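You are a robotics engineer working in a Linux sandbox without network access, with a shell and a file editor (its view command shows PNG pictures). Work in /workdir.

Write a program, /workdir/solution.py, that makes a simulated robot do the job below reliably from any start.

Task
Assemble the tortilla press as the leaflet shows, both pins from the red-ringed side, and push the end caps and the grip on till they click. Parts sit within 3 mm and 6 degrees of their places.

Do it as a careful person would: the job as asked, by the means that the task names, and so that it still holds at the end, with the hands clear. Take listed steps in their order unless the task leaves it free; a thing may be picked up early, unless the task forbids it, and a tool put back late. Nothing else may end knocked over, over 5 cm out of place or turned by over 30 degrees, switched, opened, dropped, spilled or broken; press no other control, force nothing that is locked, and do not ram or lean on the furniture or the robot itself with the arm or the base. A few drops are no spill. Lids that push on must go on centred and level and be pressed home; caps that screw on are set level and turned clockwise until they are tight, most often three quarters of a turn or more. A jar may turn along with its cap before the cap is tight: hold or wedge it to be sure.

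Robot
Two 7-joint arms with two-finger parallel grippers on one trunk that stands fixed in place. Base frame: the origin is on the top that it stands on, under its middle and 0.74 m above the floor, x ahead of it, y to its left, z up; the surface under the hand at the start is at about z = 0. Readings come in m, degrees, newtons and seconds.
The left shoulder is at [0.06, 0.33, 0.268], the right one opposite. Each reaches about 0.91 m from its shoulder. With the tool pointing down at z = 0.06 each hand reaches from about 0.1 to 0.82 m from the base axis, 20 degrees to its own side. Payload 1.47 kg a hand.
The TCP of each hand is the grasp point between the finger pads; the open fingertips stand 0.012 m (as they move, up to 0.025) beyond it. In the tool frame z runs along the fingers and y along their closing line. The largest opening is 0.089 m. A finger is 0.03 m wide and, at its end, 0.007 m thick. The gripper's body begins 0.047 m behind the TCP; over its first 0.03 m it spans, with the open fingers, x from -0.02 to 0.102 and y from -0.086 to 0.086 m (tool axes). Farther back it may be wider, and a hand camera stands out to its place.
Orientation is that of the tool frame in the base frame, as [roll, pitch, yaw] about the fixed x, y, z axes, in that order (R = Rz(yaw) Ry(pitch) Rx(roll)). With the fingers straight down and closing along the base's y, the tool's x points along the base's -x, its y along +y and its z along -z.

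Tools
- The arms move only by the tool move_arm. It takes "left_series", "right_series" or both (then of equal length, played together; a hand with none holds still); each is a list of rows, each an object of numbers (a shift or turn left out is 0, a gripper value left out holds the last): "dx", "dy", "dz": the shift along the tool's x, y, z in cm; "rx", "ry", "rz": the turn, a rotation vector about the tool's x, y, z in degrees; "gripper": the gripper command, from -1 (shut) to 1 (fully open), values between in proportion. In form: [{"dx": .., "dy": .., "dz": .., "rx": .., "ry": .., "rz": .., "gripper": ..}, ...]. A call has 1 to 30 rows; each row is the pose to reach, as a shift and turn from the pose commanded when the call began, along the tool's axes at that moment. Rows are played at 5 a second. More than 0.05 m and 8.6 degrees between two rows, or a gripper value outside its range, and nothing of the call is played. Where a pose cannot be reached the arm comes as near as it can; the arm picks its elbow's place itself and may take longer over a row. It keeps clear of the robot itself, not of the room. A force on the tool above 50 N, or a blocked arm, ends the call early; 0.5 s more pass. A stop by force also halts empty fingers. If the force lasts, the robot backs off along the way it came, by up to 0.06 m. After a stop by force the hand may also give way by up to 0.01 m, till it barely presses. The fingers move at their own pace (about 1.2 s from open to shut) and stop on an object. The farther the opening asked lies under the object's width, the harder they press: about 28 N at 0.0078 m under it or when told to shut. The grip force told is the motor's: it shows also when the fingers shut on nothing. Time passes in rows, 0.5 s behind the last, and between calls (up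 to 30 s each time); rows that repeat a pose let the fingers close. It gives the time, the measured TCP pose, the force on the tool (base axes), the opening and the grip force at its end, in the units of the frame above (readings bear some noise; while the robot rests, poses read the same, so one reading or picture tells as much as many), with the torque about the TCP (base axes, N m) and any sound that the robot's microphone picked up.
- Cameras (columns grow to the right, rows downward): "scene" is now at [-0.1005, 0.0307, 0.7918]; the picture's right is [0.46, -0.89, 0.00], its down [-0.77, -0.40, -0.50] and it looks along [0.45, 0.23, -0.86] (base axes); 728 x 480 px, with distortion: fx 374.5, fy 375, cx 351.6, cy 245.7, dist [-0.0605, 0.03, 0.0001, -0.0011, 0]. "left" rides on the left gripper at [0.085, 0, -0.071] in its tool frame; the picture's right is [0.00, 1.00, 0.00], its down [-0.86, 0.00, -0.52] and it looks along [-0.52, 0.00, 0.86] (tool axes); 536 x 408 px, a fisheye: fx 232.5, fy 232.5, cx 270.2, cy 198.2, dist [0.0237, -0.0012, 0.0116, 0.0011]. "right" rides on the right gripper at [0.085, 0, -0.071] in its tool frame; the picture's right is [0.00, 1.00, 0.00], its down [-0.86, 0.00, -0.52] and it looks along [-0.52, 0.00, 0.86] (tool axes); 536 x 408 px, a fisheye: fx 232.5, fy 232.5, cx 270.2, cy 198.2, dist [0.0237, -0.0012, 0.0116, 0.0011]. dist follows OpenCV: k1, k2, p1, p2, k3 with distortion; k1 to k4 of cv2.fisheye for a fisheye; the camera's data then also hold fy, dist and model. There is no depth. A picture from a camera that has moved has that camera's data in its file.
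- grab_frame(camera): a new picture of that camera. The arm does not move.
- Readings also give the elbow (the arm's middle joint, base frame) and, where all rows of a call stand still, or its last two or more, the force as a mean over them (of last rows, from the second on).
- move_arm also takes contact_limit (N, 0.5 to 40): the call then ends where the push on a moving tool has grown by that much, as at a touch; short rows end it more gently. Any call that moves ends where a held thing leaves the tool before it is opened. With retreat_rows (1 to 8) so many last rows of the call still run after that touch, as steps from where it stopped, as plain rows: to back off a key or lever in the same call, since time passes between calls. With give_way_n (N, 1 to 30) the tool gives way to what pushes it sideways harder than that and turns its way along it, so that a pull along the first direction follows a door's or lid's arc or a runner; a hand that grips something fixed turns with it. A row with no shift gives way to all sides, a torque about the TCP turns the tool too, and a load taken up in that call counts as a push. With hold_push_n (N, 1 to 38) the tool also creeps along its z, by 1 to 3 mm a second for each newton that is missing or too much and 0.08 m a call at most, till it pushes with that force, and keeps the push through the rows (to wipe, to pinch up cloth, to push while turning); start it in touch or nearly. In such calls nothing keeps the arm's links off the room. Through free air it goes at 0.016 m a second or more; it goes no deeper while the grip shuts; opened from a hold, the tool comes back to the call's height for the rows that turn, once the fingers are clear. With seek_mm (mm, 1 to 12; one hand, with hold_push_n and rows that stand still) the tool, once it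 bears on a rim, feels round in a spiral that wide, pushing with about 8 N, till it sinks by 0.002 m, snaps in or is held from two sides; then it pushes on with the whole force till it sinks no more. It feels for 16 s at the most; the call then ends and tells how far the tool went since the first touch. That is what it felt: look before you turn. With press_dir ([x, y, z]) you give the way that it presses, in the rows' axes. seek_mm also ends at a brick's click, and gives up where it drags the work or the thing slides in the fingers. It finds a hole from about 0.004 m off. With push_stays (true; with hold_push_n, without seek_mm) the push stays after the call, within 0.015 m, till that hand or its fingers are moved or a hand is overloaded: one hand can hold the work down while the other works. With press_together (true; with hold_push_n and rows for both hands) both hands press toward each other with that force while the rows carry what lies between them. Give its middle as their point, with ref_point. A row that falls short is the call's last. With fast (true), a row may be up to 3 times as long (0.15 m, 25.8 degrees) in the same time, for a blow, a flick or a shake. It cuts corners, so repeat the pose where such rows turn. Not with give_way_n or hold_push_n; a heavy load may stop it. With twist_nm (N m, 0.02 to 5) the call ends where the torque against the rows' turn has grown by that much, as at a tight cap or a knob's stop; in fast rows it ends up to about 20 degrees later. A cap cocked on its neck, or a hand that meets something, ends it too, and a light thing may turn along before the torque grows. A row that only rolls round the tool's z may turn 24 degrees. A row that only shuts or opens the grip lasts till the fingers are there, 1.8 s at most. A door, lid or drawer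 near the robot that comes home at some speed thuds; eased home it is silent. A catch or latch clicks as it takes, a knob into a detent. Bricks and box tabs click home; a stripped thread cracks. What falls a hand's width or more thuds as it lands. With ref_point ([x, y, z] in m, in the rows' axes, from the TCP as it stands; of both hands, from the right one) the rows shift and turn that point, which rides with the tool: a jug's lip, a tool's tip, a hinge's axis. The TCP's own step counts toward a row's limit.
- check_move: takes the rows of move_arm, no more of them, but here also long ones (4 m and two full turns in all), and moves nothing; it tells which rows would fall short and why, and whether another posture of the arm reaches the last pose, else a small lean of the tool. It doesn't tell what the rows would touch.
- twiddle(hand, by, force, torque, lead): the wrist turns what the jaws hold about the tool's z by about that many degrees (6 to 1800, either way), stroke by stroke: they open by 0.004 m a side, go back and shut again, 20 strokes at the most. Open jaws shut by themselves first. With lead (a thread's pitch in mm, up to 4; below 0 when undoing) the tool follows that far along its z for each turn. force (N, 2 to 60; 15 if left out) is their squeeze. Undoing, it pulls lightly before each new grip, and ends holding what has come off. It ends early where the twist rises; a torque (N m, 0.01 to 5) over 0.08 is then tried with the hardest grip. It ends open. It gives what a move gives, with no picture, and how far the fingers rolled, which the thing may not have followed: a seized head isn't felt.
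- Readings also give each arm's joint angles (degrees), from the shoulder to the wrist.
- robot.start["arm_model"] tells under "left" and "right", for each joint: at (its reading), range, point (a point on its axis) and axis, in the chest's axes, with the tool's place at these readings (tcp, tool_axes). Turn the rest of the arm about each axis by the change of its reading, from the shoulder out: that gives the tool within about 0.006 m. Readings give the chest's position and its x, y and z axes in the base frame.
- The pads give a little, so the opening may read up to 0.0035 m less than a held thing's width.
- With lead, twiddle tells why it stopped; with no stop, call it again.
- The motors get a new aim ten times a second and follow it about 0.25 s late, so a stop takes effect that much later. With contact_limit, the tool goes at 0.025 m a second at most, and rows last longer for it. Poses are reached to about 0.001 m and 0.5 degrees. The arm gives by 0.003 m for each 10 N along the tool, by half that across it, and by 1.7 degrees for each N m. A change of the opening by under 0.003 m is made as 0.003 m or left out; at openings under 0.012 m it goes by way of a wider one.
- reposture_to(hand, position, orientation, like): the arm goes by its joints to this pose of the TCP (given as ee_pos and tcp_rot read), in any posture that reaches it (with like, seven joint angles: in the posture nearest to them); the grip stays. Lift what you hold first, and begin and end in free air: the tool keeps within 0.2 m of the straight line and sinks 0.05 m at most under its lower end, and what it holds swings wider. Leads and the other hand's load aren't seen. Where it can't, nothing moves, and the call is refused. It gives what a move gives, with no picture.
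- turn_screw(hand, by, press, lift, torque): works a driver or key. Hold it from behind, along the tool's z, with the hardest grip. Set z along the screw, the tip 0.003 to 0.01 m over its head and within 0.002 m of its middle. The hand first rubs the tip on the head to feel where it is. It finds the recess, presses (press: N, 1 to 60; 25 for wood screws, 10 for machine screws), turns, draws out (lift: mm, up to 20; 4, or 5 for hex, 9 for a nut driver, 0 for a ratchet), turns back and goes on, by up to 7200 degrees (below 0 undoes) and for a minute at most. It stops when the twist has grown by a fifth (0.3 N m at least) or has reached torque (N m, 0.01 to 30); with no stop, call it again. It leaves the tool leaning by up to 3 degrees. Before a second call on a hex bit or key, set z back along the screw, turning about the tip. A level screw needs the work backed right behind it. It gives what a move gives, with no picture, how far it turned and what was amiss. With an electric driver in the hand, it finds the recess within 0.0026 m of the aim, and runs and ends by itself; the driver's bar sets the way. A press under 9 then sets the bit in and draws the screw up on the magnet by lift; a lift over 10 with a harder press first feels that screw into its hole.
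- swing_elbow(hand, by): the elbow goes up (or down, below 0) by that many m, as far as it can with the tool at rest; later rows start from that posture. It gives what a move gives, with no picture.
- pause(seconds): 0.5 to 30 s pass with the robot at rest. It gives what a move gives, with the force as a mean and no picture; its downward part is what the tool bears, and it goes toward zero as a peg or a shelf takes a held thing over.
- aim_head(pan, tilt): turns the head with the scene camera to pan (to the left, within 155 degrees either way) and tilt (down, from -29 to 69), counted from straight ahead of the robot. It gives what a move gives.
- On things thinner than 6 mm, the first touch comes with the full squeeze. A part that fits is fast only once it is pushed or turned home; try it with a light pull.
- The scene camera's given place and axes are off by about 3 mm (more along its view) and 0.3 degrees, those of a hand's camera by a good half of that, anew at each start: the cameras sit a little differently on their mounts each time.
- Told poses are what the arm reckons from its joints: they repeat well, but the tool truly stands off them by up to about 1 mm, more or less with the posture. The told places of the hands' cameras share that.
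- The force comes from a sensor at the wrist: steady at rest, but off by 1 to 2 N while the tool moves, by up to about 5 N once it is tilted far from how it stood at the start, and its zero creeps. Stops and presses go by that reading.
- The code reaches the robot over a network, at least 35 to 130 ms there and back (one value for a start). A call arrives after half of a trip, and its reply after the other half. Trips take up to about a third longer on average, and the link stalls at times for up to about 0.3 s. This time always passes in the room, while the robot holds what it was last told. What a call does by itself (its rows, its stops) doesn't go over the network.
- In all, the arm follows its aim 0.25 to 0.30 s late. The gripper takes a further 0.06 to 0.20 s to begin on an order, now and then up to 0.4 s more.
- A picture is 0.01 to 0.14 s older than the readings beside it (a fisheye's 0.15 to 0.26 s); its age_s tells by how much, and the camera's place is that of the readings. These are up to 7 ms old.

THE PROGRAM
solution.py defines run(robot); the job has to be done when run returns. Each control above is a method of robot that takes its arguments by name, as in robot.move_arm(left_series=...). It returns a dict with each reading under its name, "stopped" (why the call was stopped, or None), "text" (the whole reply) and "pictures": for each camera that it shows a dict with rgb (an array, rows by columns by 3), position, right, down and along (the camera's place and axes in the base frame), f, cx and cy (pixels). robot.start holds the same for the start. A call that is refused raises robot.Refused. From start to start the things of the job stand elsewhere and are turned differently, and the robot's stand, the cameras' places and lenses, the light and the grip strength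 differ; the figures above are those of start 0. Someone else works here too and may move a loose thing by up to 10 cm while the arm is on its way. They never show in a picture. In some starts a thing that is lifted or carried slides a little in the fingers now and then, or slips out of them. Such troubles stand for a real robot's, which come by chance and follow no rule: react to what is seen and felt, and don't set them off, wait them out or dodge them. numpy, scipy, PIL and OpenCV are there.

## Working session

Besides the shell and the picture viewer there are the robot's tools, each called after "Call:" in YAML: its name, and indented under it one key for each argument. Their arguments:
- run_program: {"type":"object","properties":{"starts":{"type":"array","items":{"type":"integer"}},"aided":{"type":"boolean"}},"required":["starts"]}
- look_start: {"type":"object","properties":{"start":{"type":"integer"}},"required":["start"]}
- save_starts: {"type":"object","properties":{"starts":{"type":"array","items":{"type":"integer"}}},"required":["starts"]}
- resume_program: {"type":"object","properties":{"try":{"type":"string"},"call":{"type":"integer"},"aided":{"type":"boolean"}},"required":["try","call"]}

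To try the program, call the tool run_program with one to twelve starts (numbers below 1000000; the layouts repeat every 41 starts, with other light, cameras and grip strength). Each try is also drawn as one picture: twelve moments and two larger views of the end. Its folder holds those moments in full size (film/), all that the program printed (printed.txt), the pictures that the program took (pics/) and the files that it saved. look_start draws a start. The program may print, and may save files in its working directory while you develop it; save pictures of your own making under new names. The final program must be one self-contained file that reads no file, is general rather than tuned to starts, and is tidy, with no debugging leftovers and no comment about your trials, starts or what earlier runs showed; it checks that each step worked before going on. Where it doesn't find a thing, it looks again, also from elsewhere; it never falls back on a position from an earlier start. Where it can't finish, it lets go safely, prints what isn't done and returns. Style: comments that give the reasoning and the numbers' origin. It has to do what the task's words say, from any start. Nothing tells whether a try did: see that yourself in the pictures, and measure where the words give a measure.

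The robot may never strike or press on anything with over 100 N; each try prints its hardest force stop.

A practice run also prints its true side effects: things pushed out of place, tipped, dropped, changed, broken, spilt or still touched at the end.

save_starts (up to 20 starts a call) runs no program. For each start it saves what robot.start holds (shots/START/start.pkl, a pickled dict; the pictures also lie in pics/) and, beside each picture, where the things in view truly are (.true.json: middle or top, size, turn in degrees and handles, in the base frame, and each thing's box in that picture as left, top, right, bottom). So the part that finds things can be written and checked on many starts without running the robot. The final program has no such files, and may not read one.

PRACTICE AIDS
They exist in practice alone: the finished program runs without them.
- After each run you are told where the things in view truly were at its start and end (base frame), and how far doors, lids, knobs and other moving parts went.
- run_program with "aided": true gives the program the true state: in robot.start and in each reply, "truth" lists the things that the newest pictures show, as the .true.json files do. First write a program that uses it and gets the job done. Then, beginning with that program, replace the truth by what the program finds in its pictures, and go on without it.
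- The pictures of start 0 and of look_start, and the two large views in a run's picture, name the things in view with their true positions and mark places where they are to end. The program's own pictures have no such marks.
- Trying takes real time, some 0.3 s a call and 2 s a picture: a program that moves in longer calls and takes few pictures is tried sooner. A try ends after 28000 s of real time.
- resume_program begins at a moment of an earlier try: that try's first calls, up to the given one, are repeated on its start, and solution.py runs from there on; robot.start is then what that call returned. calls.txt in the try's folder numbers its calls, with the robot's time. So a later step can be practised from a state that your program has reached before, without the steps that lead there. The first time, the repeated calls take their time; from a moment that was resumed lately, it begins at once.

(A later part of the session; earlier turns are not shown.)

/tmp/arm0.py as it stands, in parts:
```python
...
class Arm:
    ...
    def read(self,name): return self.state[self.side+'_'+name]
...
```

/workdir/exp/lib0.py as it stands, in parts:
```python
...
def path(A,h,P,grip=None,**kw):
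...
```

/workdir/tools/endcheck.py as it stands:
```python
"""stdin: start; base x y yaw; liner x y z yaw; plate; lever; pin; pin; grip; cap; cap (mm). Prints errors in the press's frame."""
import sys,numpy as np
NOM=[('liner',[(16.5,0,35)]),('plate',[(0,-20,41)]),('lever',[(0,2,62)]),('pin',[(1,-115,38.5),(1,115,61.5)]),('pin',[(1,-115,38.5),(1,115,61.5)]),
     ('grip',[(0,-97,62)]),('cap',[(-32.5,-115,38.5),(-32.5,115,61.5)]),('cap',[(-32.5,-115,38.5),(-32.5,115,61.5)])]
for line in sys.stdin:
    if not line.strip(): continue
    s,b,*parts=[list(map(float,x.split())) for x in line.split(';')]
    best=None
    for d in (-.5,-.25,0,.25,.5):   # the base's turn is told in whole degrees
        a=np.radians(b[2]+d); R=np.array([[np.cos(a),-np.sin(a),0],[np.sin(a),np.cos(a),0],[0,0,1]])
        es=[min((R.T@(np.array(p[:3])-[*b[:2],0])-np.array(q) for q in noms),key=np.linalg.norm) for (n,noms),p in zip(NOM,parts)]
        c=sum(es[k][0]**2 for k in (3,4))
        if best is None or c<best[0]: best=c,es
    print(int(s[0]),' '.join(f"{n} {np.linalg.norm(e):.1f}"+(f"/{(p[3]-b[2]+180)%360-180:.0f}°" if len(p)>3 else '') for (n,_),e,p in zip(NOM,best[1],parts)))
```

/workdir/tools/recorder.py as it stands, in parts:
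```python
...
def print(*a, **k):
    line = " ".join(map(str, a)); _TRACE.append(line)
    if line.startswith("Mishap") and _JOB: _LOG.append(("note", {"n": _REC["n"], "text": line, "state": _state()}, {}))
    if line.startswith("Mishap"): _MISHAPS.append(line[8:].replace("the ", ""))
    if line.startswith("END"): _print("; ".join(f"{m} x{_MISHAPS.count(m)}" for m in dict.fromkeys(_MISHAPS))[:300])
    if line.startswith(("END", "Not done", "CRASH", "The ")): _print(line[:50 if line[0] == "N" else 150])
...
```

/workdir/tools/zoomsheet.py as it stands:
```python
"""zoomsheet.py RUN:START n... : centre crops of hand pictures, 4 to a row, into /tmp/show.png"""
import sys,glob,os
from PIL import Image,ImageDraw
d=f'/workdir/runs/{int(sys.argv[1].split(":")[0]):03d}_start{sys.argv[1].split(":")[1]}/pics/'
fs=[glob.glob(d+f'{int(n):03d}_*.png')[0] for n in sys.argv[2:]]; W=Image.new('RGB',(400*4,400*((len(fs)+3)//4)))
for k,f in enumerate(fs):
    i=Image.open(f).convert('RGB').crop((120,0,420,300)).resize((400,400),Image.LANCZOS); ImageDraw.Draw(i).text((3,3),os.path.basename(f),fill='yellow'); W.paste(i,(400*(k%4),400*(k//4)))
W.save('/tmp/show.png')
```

```bash
cd /workdir; python3 tools/endcheck.py <<'E'
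412; 380 -168 -89; 379 -184 35 -89; 359 -168 41 -89; 382 -168 62 -89; 495 -168 62; 265 -171 39; 283 -169 62 -89; 264 -137 39; 495 -134 62
413; 310 -107 -91; 309 -124 35 -90; 290 -107 41 -91; 312 -107 62 -91; 425 -111 62; 195 -106 38; 213 -105 62 -91; 195 -73 38; 426 -77 62
414; 270 157 -60; 277 143 35 -60; 253 146 41 -60; 270 157 62 -60; 370 213 62; 171 97 39; 185 107 62 -60; 353 242 62; 154 126 39
415; 392 -252 -89; 391 -267 35 -89; 371 -253 41 -90; 393 -252 62 -89; 507 -252 62; 277 -255 38; 294 -253 62 -89; 506 -218 62; 276 -221 38
416; 318 -98 -88; 318 -115 35 -88; 298 -99 41 -88; 320 -98 62 -88; 203 -103 39; 434 -96 62; 222 -101 62 -88; 202 -69 39; 433 -63 62
417; 338 123 -93; 337 107 35 -93; 318 125 41 -93; 340 123 62 -93; 223 128 38; 453 115 61; 241 129 62 -93; 225 162 38; 225 162 38
418; 408 -164 -94; 407 -179 35 -94; 388 -163 41 -94; 410 -164 62 -94; 523 -174 61; 293 -157 38; 311 -157 62 -94; 296 -123 38; 525 -140 61
419; 317 -98 -95; 315 -115 35 -95; 297 -96 41 -96; 317 -98 62 -96; 202 -89 38; 431 -110 62; 219 -88 62 -96; 205 -55 38; 434 -77 62
420; 322 87 -90; 322 71 35 -90; 302 87 41 -90; 323 87 62 -90; 207 86 38; 437 85 62; 224 87 62 -90; 437 118 62; 207 120 38
421; 292 132 -76; 295 117 35 -76; 272 126 41 -76; 294 132 62 -76; 180 103 39; 404 158 62; 198 108 62 -76; 172 136 39; 396 191 62
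422; 315 -175 -105; 310 -192 35 -105; 296 -170 41 -105; 317 -175 62 -105; 426 -206 62; 203 -147 39; 221 -149 62 -105; 435 -173 62; 212 -115 39
423; 268 161 -59; 276 147 35 -58; 250 150 41 -59; 269 160 62 -59; 367 218 62; 170 100 39; 184 110 62 -59; 153 129 39; 350 247 62
E
sed -i 's/^    print(int/    print(int/' tools/endcheck.py; cat > /tmp/t8.py <<'E'
import sys; sys.path.insert(0,'/workdir/tools')
E
head -c 600 runs/051_start415/calls.txt; ls runs/051_start415/pics/*.png | sed 's/.*\///' | tr '\n' ' '; echo;  ls runs/051_start422/pics/*.png | sed 's/.*\///' | tr '\n' ' '
```

```text
412 liner 1.3/0° plate 1.0/0° lever 0.0/0° pin 0.7 pin 0.7 grip 0.3/0° cap 0.8 cap 0.7
413 liner 0.8/1° plate 0.4/0° lever 0.0/0° pin 0.7 pin 0.7 grip 0.1/0° cap 1.3 cap 0.6
414 liner 1.3/0° plate 1.0/0° lever 2.0/0° pin 1.2 pin 1.3 grip 1.7/0° cap 1.1 cap 1.3
415 liner 1.9/0° plate 1.2/-1° lever 1.0/0° pin 0.7 pin 0.7 grip 1.0/0° cap 0.8 cap 0.8
416 liner 0.7/0° plate 0.4/0° lever 0.1/0° pin 0.7 pin 1.2 grip 1.0/0° cap 0.5 cap 1.5
417 liner 0.5/0° plate 0.9/0° lever 0.1/0° pin 0.7 pin 0.7 grip 0.5/0° cap 0.5 cap 0.5
418 liner 1.5/0° plate 0.5/0° lever 0.1/0° pin 0.8 pin 0.8 grip 0.3/0° cap 0.6 cap 0.5
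419 liner 0.8/0° plate 0.2/-1° lever 2.0/-1° pin 0.8 pin 0.8 grip 1.8/-1° cap 0.7 cap 1.1
420 liner 0.5/0° plate 0.1/0° lever 1.0/0° pin 0.7 pin 0.7 grip 1.1/0° cap 1.1 cap 0.5
421 liner 1.4/0° plate 1.4/0° lever 0.5/0° pin 1.0 pin 0.6 grip 1.0/0° cap 0.8 cap 0.5
422 liner 1.3/0° plate 0.4/0° lever 0.5/0° pin 0.9 pin 0.8 grip 1.3/0° cap 0.7 cap 0.9
423 liner 0.5/1° plate 1.1/0° lever 2.2/0° pin 1.5 pin 1.0 grip 1.3/0° cap 0.9 cap 1.2
1 0.1 s grab_frame
2 0.2 s grab_frame
3 1.6 s aim_head
4 1.6 s grab_frame
5 3.3 s aim_head
6 3.4 s grab_frame
7 5.0 s aim_head
8 5.0 s grab_frame
9 9.9 s move_arm
10 11.9 s move_arm
11 14.5 s move_arm
12 14.5 s grab_frame
13 16.6 s move_arm
14 18.4 s move_arm
15 18.4 s grab_frame
16 35.0 s move_arm
17 37.0 s move_arm
18 39.0 s move_arm
19 39.1 s grab_frame
20 44.4 s move_arm
21 45.8 s move_arm
22 45.9 s grab_frame
23 49.2 s move_arm
24 50.6 s move_arm
25 51.4 s move_arm
26 52.8 s move_arm
27 54.7 s move_arm
28 56.5 s move_arm
29 58.4 s move_arm
30 58.5 s grab_frame
31 61.7 s move_arm
32 61.8 s000_left.png 000_right.png 000_scene.png 001_left.png 002_right.png 004_scene.png 006_scene.png 008_scene.png 013_right.png 017_left.png 022_right.png 026_right.png 036_right.png 039_right.png 045_right.png 051_left.png 065_left.png 068_left.png 074_left.png 076_left.png 082_left.png 085_left.png 091_left.png 094_left.png 098_left.png 102_left.png 105_right.png 108_right.png 110_right.png 114_right.png 117_right.png 120_right.png 124_right.png 127_right.png 135_right.png 138_right.png 146_right.png 151_right.png 161_right.png 164_right.png 167_right.png 170_right.png 173_right.png 186_right.png 194_right.png 196_right.png 201_right.png 205_right.png 212_right.png 215_right.png 222_right.png 228_right.png 236_right.png 239_right.png 242_right.png 244_right.png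 249_right.png 257_right.png 265_right.png 267_right.png 274_right.png 279_right.png 282_right.png 285_right.png 294_right.png 296_right.png 299_right.png 301_right.png 306_right.png 314_right.png 321_right.png 324_right.png 331_right.png 335_right.png 338_right.png 342_right.png 351_right.png 353_right.png 356_right.png 358_right.png 364_right.png 371_right.png 379_right.png 381_right.png 388_right.png 392_right.png 395_right.png 399_right.png 408_right.png 410_right.png 413_right.png 416_right.png 420_right.png 430_right.png 440_right.png 442_right.png 448_left.png 452_right.png 468_right.png 471_right.png 
000_left.png 000_right.png 000_scene.png 001_left.png 002_right.png 004_scene.png 006_scene.png 008_scene.png 013_left.png 018_right.png 025_right.png 029_right.png 039_right.png 042_right.png 048_right.png 053_left.png 055_left.png 066_left.png 069_left.png 075_left.png 079_left.png 082_left.png 085_left.png 087_right.png 090_right.png 093_right.png 096_right.png 099_right.png 108_left.png 121_left.png 127_left.png 135_left.png 137_left.png 143_left.png 146_right.png 157_right.png 160_right.png 167_right.png 172_right.png 181_right.png 183_right.png 186_right.png 189_right.png 193_right.png 204_left.png 216_left.png 218_left.png 227_left.png 229_left.png 236_left.png 238_left.png 244_left.png 248_right.png 257_right.png 259_right.png 266_right.png 271_right.png 278_right.png 283_right.png 292_right.png 294_right.png 297_right.png 299_right.png 305_right.png 311_right.png 319_right.png 321_right.png 328_right.png 333_right.png 336_right.png 338_right.png 341_right.png 345_right.png 349_right.png 358_right.png 360_right.png 363_right.png 365_right.png 370_right.png 377_right.png 384_right.png 386_right.png 394_right.png 398_right.png 400_right.png 402_right.png 405_right.png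 409_right.png 413_right.png 422_right.png 424_right.png 427_right.png 429_right.png 434_right.png 441_right.png 448_right.png 450_right.png 457_right.png 462_right.png 464_right.png 466_right.png 469_right.png 473_right.png 477_right.png 485_right.png 488_right.png 491_right.png 494_right.png 501_right.png 515_right.png 523_right.png 525_right.png 527_right.png 532_left.png 536_right.png 555_right.png 563_right.png 572_right.png 580_right.png 589_right.png 597_right.png 606_right.png 614_right.png 620_right.png 628_right.png 
```

View /workdir/runs/051_start422/film.png

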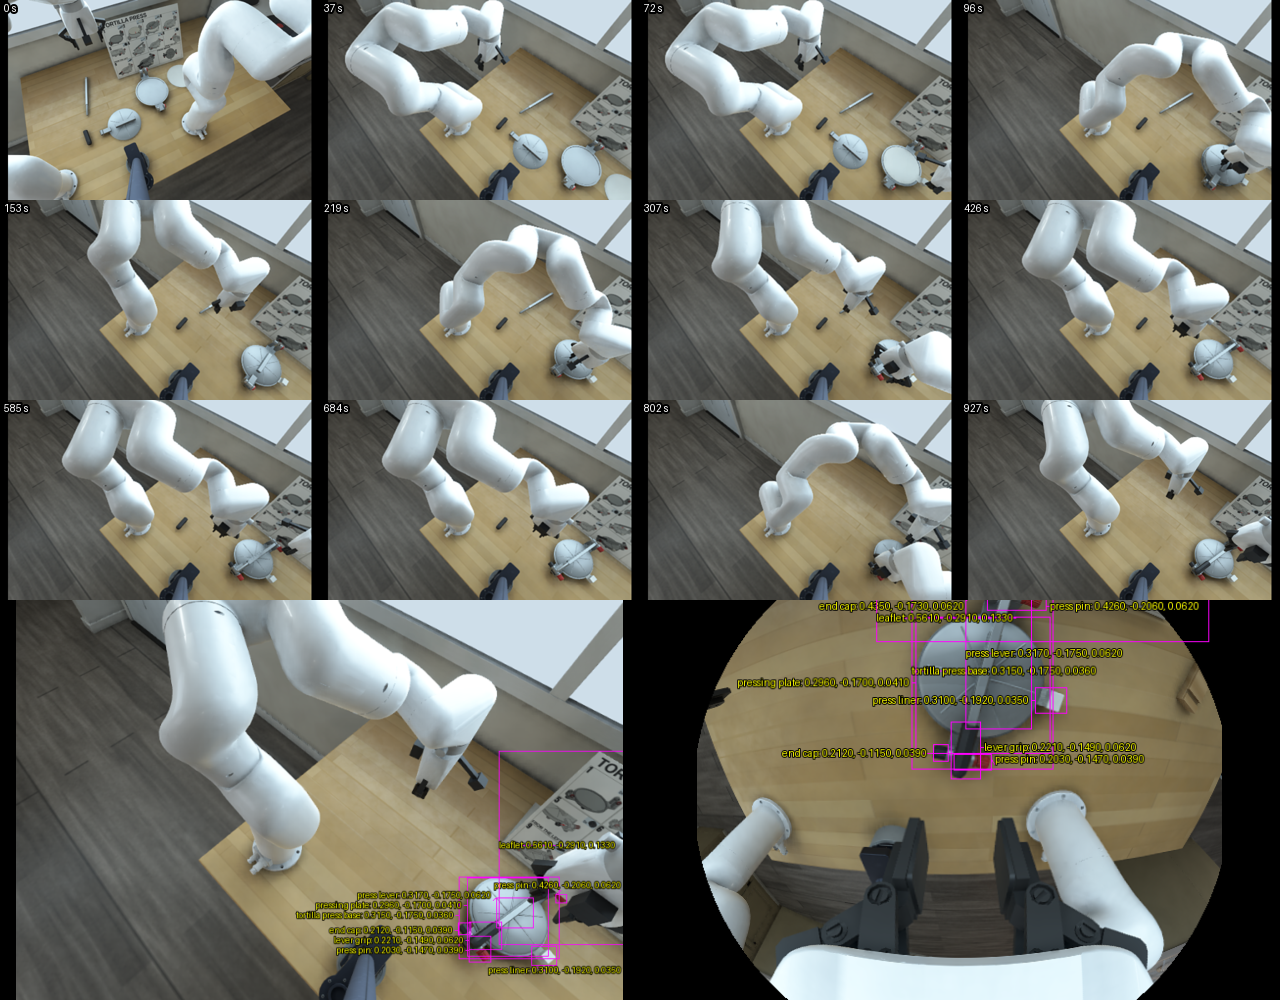

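```bash
cd /workdir; python3 tools/zoomsheet.py 51:415 274 279 282 285 294 296 299 301 306 321 324 331 335 338 342 351
```

```text
(no output)
```

View /tmp/show.png

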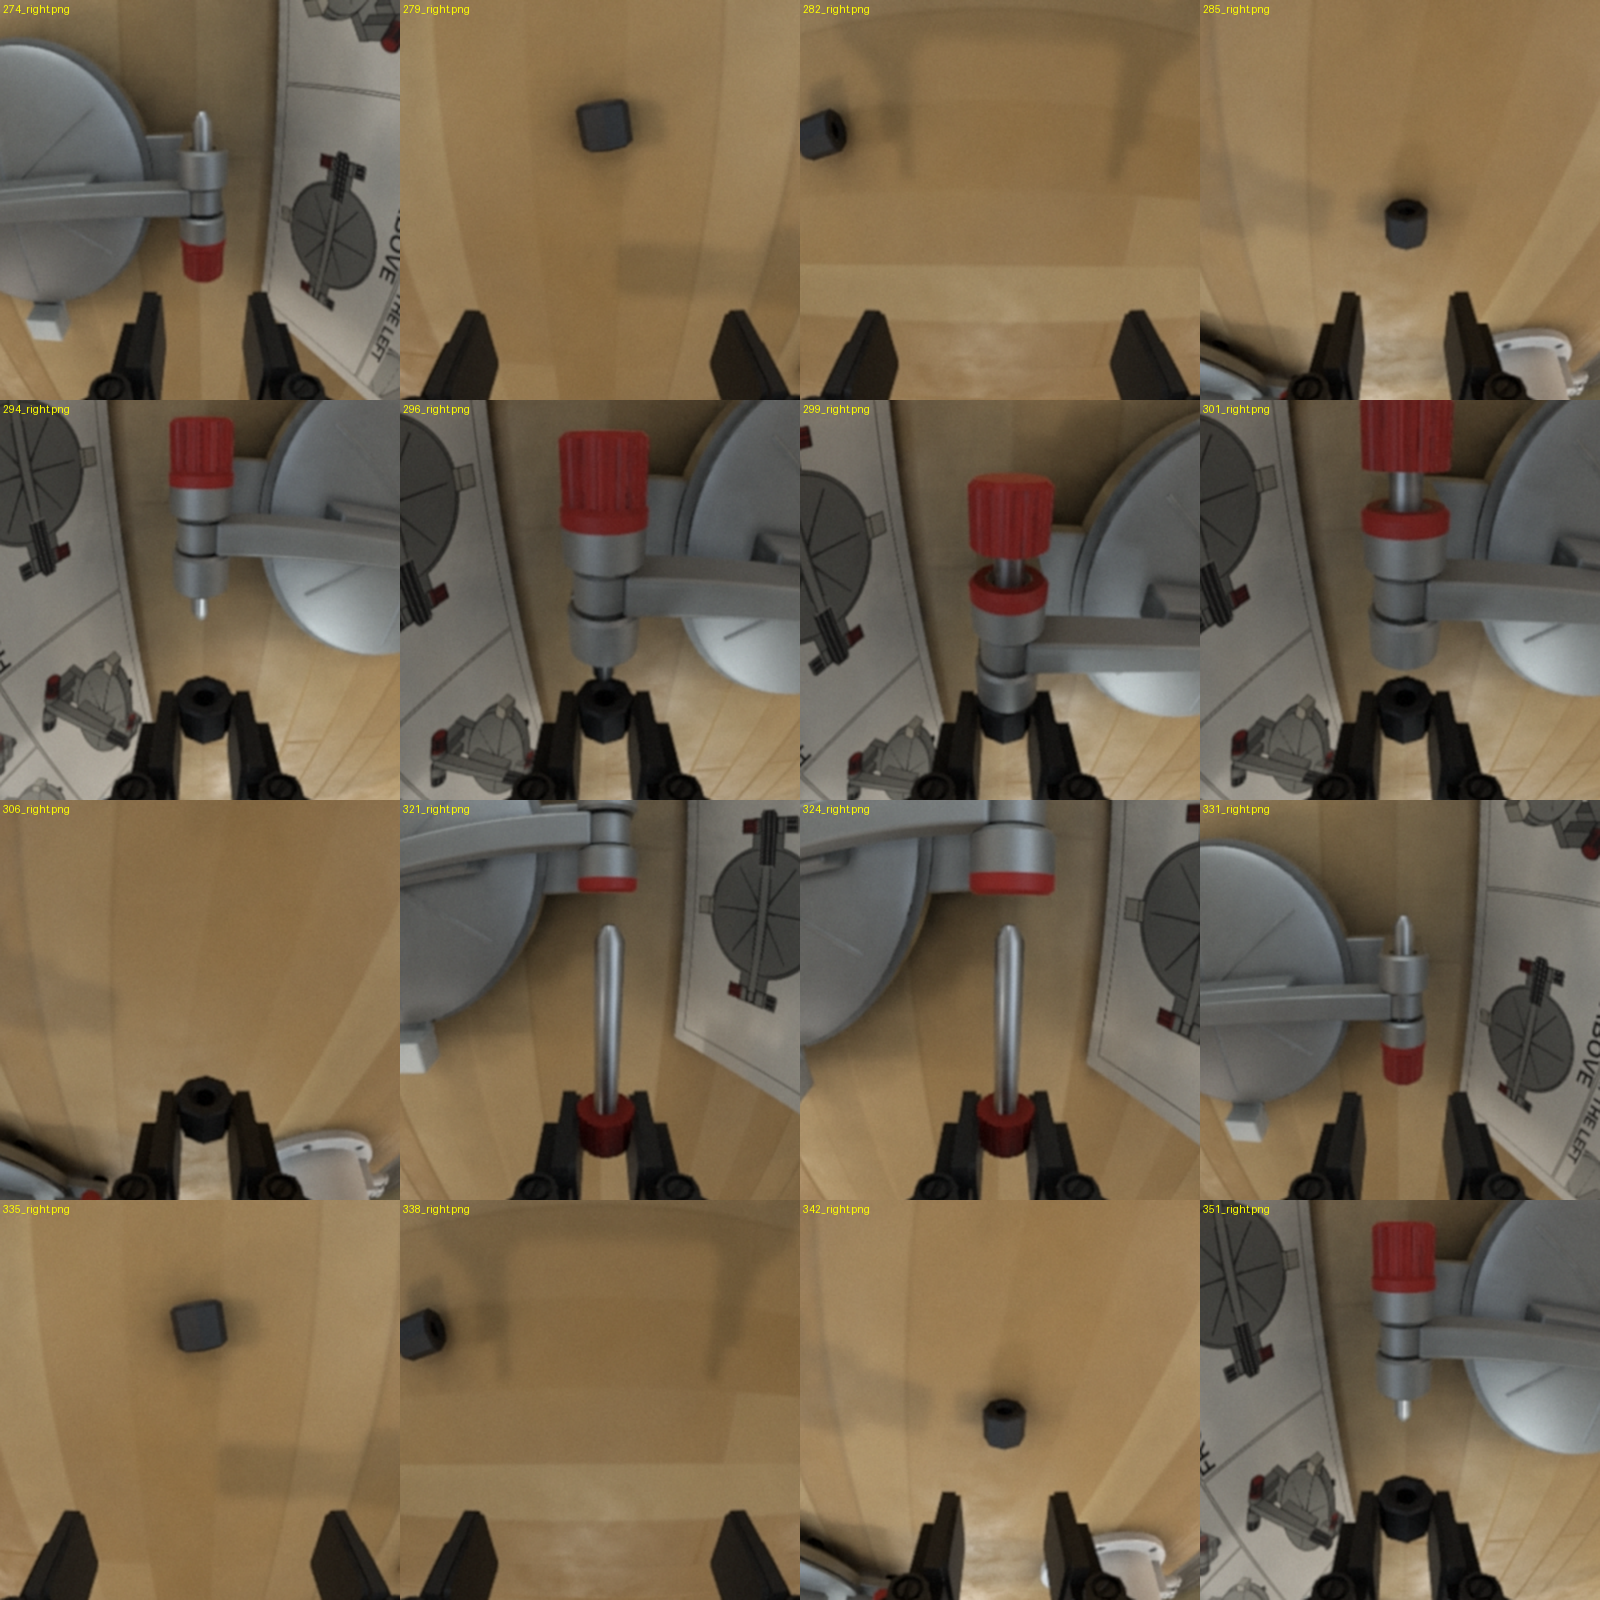

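```bash
cd /workdir; export OMP_NUM_THREADS=1 OPENBLAS_NUM_THREADS=1; cat tools/log.py; cat tools/caps.py | head -40; grep -n -B14 -A4 "short by" runs/050_start407/trace.txt | grep -A18 "track cap held" | cut -c1-150 | tail -60; ls runs/*/log.pkl | wc -l
```

```text
import pickle,sys,glob,cv2,numpy as np
def load(run):
    a,_,b=str(run).partition(':')
    d=glob.glob(f'/workdir/runs/{int(a):03d}_'+(f'start{b}' if b else '*'))[0]
    L=pickle.load(open(d+'/log.pkl','rb'))
    for _,_,r in L:
        for p in (r.get('pictures') or {}).values():
            if isinstance(p['rgb'],bytes): p['rgb']=cv2.imdecode(np.frombuffer(p['rgb'],np.uint8),1)
    return L
def calls(L): return [x for x in L if x[0] not in('track','note')]
if __name__=='__main__':
    C=calls(load(sys.argv[1]))
    for i in range(int(sys.argv[2]),min(len(C),int(sys.argv[3])+1)):
        n,kw,r=C[i]
        side='left' if 'left_series' in kw or kw.get('hand')=='left' else 'right'
        if n=='move_arm':
            rows=kw[side+'_series']; l=rows[-1]
            print(i,side[0],len(rows),[round(v,2) for v in l.values()],{k:v for k,v in kw.items() if 'series' not in k},'->',r.get(side+'_ee_pos'),r.get(side+'_tcp_rot'),'w',r.get(side+'_opening'),r.get(side+'_grasp_force'),'F',r.get(side+'_wrist_force'),r.get('time_s'),(r.get('stopped') or '')[:60],r.get('heard') or '', r.get(side+'_joint angles') if len(sys.argv)>4 else '')
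        else: print(i,n,kw)
"""At each cap push: true heights of cap and pin, and how far the pin went."""
import sys; sys.path.insert(0,'/workdir/tools')
from held import *
def things(r):
    t=r.get('truth'); return (t.get('things') if isinstance(t,dict) else t) or []
def near(r,name,p):
    c=[x for x in things(r) if name in x['name']]
    return min(c,key=lambda x:np.linalg.norm(np.array(x['centre'])-p)) if c else None
for d in sorted(sum([glob.glob(f'/workdir/runs/{int(r):03d}_*') for r in sys.argv[1:]],[])):
    run=d.split('/')[-1].replace('_start',':'); L=pickle.load(open(d+'/log.pkl','rb')); C=calls(L); T=[x[1] for x in L if x[0]=='track']
    for a,t in enumerate(T):
        if t['name']=='pin' and not t['held'] and a>2 and T[a-1]['name']=='base' and T[a-2]['name']=='cap' and T[a-2]['held'] and t['n']>T[a-1]['n']:
            h=T[a-2]; p=h['after'][:3,3]; r0,r1=C[h['n']][2],C[t['n']][2]
            c0,c1,p0,p1=near(r0,'cap',p),near(r1,'cap',p),near(r0,'press pin',p),near(r1,'press pin',p)
            if not c1 or not p1 or not p0: continue
            side='left' if 'left_series' in C[t['n']-1][1] else 'right'; r=C[t['n']-1][2]; B=T[a-1]['after']
            mv=(np.array(p1['centre'])-p0['centre'])@B[:3,0]*1000; lat=(np.array(c1['centre'])-p1['centre'])@B[:3,1]*1000
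            z=lambda x:(x['centre'][2]*1000+sum(x['foot_top_z'])*1000)/3
            hand=pose(r[side+'_ee_pos'],Rotation.from_euler('xyz',r[side+'_tcp_rot'],True).as_matrix()); est=hand@inv(h['hand'])@h['after']
            print(run,t['n'],side[0],'w %.1f'%(r[side+'_opening']*1000),'cap z %.1f tilt %d pin z %.1f dz %.1f lat %.1f'%(z(c1),c1['tilt'],z(p1),z(c1)-z(p1),lat),'est %.1f base %.1f'%(apply(est,(-0.009,0,0))[2]*1000,B[2,3]*1000),'pin moved %.0f'%mv,'F',np.round(np.array(r[side+'_wrist_force'])@B[:3,:3],1))
116-#172 t=313.1 pick pin left lean 0 at (221.5 108.3 38.7 | 0.0 0.0 -93.6)
117-   #177 track pin True 0.94/0.94/0.94 n=37 d=(-1.3 0.0 0.0 | 0.0 0.0 0.6)
118-   #178 t=324.6 l lim=6 F=[-0.7, 0.5, -0.3] w=0.0343 
119-   #181 t=331.1 l lim=8 F=[-0.5, 0.7, -0.6] w=0.0192 
120-#182 t=332.5 present left
121-   #184 track pin held True 0.97/0.96/0.96 n=57 d=(0.5 0.2 -0.4 | 0.0 0.3 -0.6)
122-   #184 track base True 0.87/0.88/0.87 n=145 d=(-0.8 -0.2 0.0 | 0.0 0.0 -0.0)
--
140-   #209 track cap held True 0.94/0.94/0.98 n=25 d=(-0.2 0.0 0.4 | 0.0 -0.0 0.0)
141-   #209 track base True 0.92/0.92/0.92 n=146 d=(0.8 -0.1 0.0 | 0.0 0.0 0.0)
142-   #210 t=375.8 l lim=5 F=[0.2, 0.0, -0.2] w=0.0208 
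143-   #211 track cap held True 0.94/0.94/0.97 n=20 d=(-0.1 0.0 -0.1 | -0.0 -0.0 0.0)
144-   #211 track base True 0.92/0.92/0.92 n=115 d=(0.0 -0.2 0.1 | 0.0 0.0 -0.0)
145-   #212 t=377.4 l lim=5 F=[0.4, 0.1, -0.2] w=0.0208 
146-   #213 t=379.4 l lim=5 F=[0.3, 0.8, -0.6] w=0.0208 
147:   short by 0.4
148-   #214 track pin True 0.64/0.69/0.99 n=54 d=(3.2 -0.0 -0.2 | 0.0 0.0 0.0)
149-   #217 track base True 0.90/0.90/0.90 n=200 d=(-0.3 -0.1 -0.1 | 0.0 0.0 0.1)
150-   #217 track cap True 1.00/1.00/1.00 n=26 d=(0.7 0.2 0.0 | 0.0 0.0 0.0)
151-   seated cap True (0.7 0.2 0.0 | 0.0 0.0 0.0)
--
171-   #246 track lever True 0.75/0.75/0.75 n=168 d=(0.2 0.4 0.0 | 0.0 0.0 0.2)
172-   seated lever True (0.2 0.4 -0.0 | 0.0 0.0 0.2)
173-   seated lever True (0.2 0.4 -0.0 | 0.0 0.0 0.2)
174-#246 t=432.6 pick pin right lean 0 at (445.6 -127.3 19.5 | 0.0 0.0 -54.3)
175-   #250 track pin True 0.92/0.92/0.92 n=68 d=(-0.6 -0.1 0.0 | 0.0 0.0 0.4)
176-   #251 t=442.2 r lim=6 F=[0.3, 0.3, 0.5] w=0.0333 
177-#254 t=445.9 present right
178-   #258 track pin held True 0.94/0.94/0.94 n=58 d=(-0.2 0.0 -0.2 | -0.0 -0.0 -0.2)
179-   #258 track base True 0.88/0.88/0.88 n=142 d=(-0.1 -1.0 0.0 | 0.0 0.0 0.1)
--
196-   #281 track cap held True 0.38/0.95/0.97 n=19 d=(0.1 0.4 -1.6 | 0.1 0.0 0.0)
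197-   #282 t=491.9 l lim=4 F=[-0.6, 0.4, 0.4] w=0.0185 TOUCH
198-   lowered to 0.5
199-#284 t=494.6 pick cap right lean 0 at (191.6 11.4 9.7 | 0.0 3.0 135.0)
200-   #289 track cap True 1.00/1.00/1.00 n=37 d=(0.0 0.7 0.0 | 0.0 0.0 -0.5)
201-   #290 t=505.4 r lim=6 F=[0.0, 0.4, 0.7] w=0.0328 
202-#293 t=509.2 present right
203-   #300 track cap held True 1.00/1.00/1.00 n=24 d=(0.2 0.0 -0.5 | 0.0 0.0 0.0)
204-   #300 track base True 0.89/0.89/0.89 n=215 d=(0.0 -0.3 0.1 | 0.0 0.0 0.2)
205-   #301 t=524.6 r lim=5 F=[-0.2, 0.2, 0.4] w=0.0208 
206-   #302 track cap held True 1.00/1.00/1.00 n=21 d=(-0.0 0.0 -0.1 | 0.0 0.0 0.0)
207-   #302 track base True 0.88/0.88/0.88 n=171 d=(-0.0 0.0 0.1 | 0.0 0.0 -0.1)
208-   #303 t=526.2 r lim=5 F=[-0.1, 0.4, 0.6] w=0.0208 
209-   #304 t=528.3 r lim=5 F=[0.6, 2.9, 0.1] w=0.0208 
210:   short by 0.3
211-   #305 track pin True 0.65/0.99/0.98 n=49 d=(2.9 -0.3 -0.1 | 0.0 0.0 -0.0)
212-   #308 track base True 0.88/0.88/0.88 n=217 d=(-0.0 0.2 0.0 | 0.0 0.0 0.1)
213-   #308 track cap True 0.98/0.98/0.98 n=26 d=(0.4 0.1 0.0 | 0.0 0.0 -0.0)
214-   seated cap True (0.4 0.1 0.0 | 0.0 0.0 -0.0)
--
226-   #335 track base True 0.81/0.81/0.70 n=119 d=(0.5 -0.2 0.1 | 0.0 0.0 0.0)
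227-   #335 track lever True 0.54/0.53/0.56 n=54 d=(-0.6 -0.5 0.0 | 0.0 0.0 0.4)
228-   #336 t=585.6 l lim=5 F=[-0.6, 0.8, -0.2] w=0.0229 
229-   #337 track grip held True 0.97/0.97/0.98 n=63 d=(-0.2 0.0 -0.3 | 0.0 0.2 0.0)
230-   #337 track base True 0.85/0.85/0.85 n=142 d=(-0.1 -0.0 0.0 | 0.0 0.0 0.0)
231-   #337 track lever True 0.66/0.67/0.67 n=56 d=(0.1 -0.2 0.0 | 0.0 0.0 -0.0)
232-   #338 t=587.5 l lim=5 F=[-0.5, 0.9, -0.4] w=0.0229 
233-   #341 track base True 0.88/0.87/0.87 n=202 d=(-0.8 -0.9 -0.1 | 0.0 0.0 0.1)
234-   #342 t=595.0 r lim=6 F=[0.7, 0.6, 0.2] w=0.0348 
277
```

```bash
cd /workdir && md5sum solution.py exp/final_v4.py && wc -l solution.py && python3 -c "import ast;ast.parse(open('solution.py').read());print('parse ok')" && grep -n -i -E "open\(|pickle|truth|imwrite|np\.save|np\.load|trial|start [0-9]+|debug" solution.py | head -20; sed -n 1,60p solution.py; cat tools/endcheck.py
```

```text
56f7d702b44018aa98e5d29b6f544990  solution.py
56f7d702b44018aa98e5d29b6f544990  exp/final_v4.py
2372 solution.py
parse ok
205:        """How far the points are from the shape at least; close to the truth if less than `within`."""
"""Assembles the tortilla press in the leaflet's order: liner, plate, its pin and cap, lever, its pin and cap, grip.

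The things are found by their colours against the wooden table, and measured by fitting models of their edges
to the pictures. Each part is measured before it is gripped, in the fingers together with the press before it
goes in, and once more when it is let go. Caps and the grip count as on when they have clicked.
A step that goes wrong raises a Mishap and is tried again from what is then seen.
"""

import contextlib
import copy
import functools
import itertools

import cv2
import numpy as np
from scipy import ndimage, optimize
from scipy.spatial.transform import Rotation

MM = 0.001
UP = np.array([0.0, 0.0, 1.0])


# ----------------------------------------------------------------------------
# Poses (4 x 4 matrices; metres and degrees)
# ----------------------------------------------------------------------------

def pose(p=(0, 0, 0), rot=None):
    T = np.eye(4)
    T[:3, 3] = p
    if rot is not None:
        T[:3, :3] = rot
    return T


def shift(x=0.0, y=0.0, z=0.0):
    return pose((x, y, z))


def turn(axis, degrees):
    c, s = np.cos(np.radians(degrees)), np.sin(np.radians(degrees))
    i, j = {"x": (1, 2), "y": (2, 0), "z": (0, 1)}[axis]
    T = np.eye(4)
    T[i, i] = T[j, j] = c
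    T[i, j], T[j, i] = -s, s
    return T


def flat(x, y, yaw, z=0.0):
    return shift(x, y, z) @ turn("z", yaw)


def inv(T):
    return pose(-T[:3, :3].T @ T[:3, 3], T[:3, :3].T)


def apply(T, points):
    return np.asarray(points, float) @ T[:3, :3].T + T[:3, 3]


def rotvec(R):
"""stdin: start; base x y yaw; liner x y z yaw; plate; lever; pin; pin; grip; cap; cap (mm). Prints errors in the press's frame."""
import sys,numpy as np
NOM=[('liner',[(16.5,0,35)]),('plate',[(0,-20,41)]),('lever',[(0,2,62)]),('pin',[(1,-115,38.5),(1,115,61.5)]),('pin',[(1,-115,38.5),(1,115,61.5)]),
     ('grip',[(0,-97,62)]),('cap',[(-32.5,-115,38.5),(-32.5,115,61.5)]),('cap',[(-32.5,-115,38.5),(-32.5,115,61.5)])]
for line in sys.stdin:
    if not line.strip(): continue
    s,b,*parts=[list(map(float,x.split())) for x in line.split(';')]
    best=None
    for d in (-.5,-.25,0,.25,.5):   # the base's turn is told in whole degrees
        a=np.radians(b[2]+d); R=np.array([[np.cos(a),-np.sin(a),0],[np.sin(a),np.cos(a),0],[0,0,1]])
        es=[min((R.T@(np.array(p[:3])-[*b[:2],0])-np.array(q) for q in noms),key=np.linalg.norm) for (n,noms),p in zip(NOM,parts)]
        c=sum(es[k][0]**2 for k in (3,4))
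        if best is None or c<best[0]: best=c,es
    print(int(s[0]),' '.join(f"{n} {np.linalg.norm(e):.1f}"+(f"/{(p[3]-b[2]+180)%360-180:.0f}°" if len(p)>3 else '') for (n,_),e,p in zip(NOM,best[1],parts)))
```

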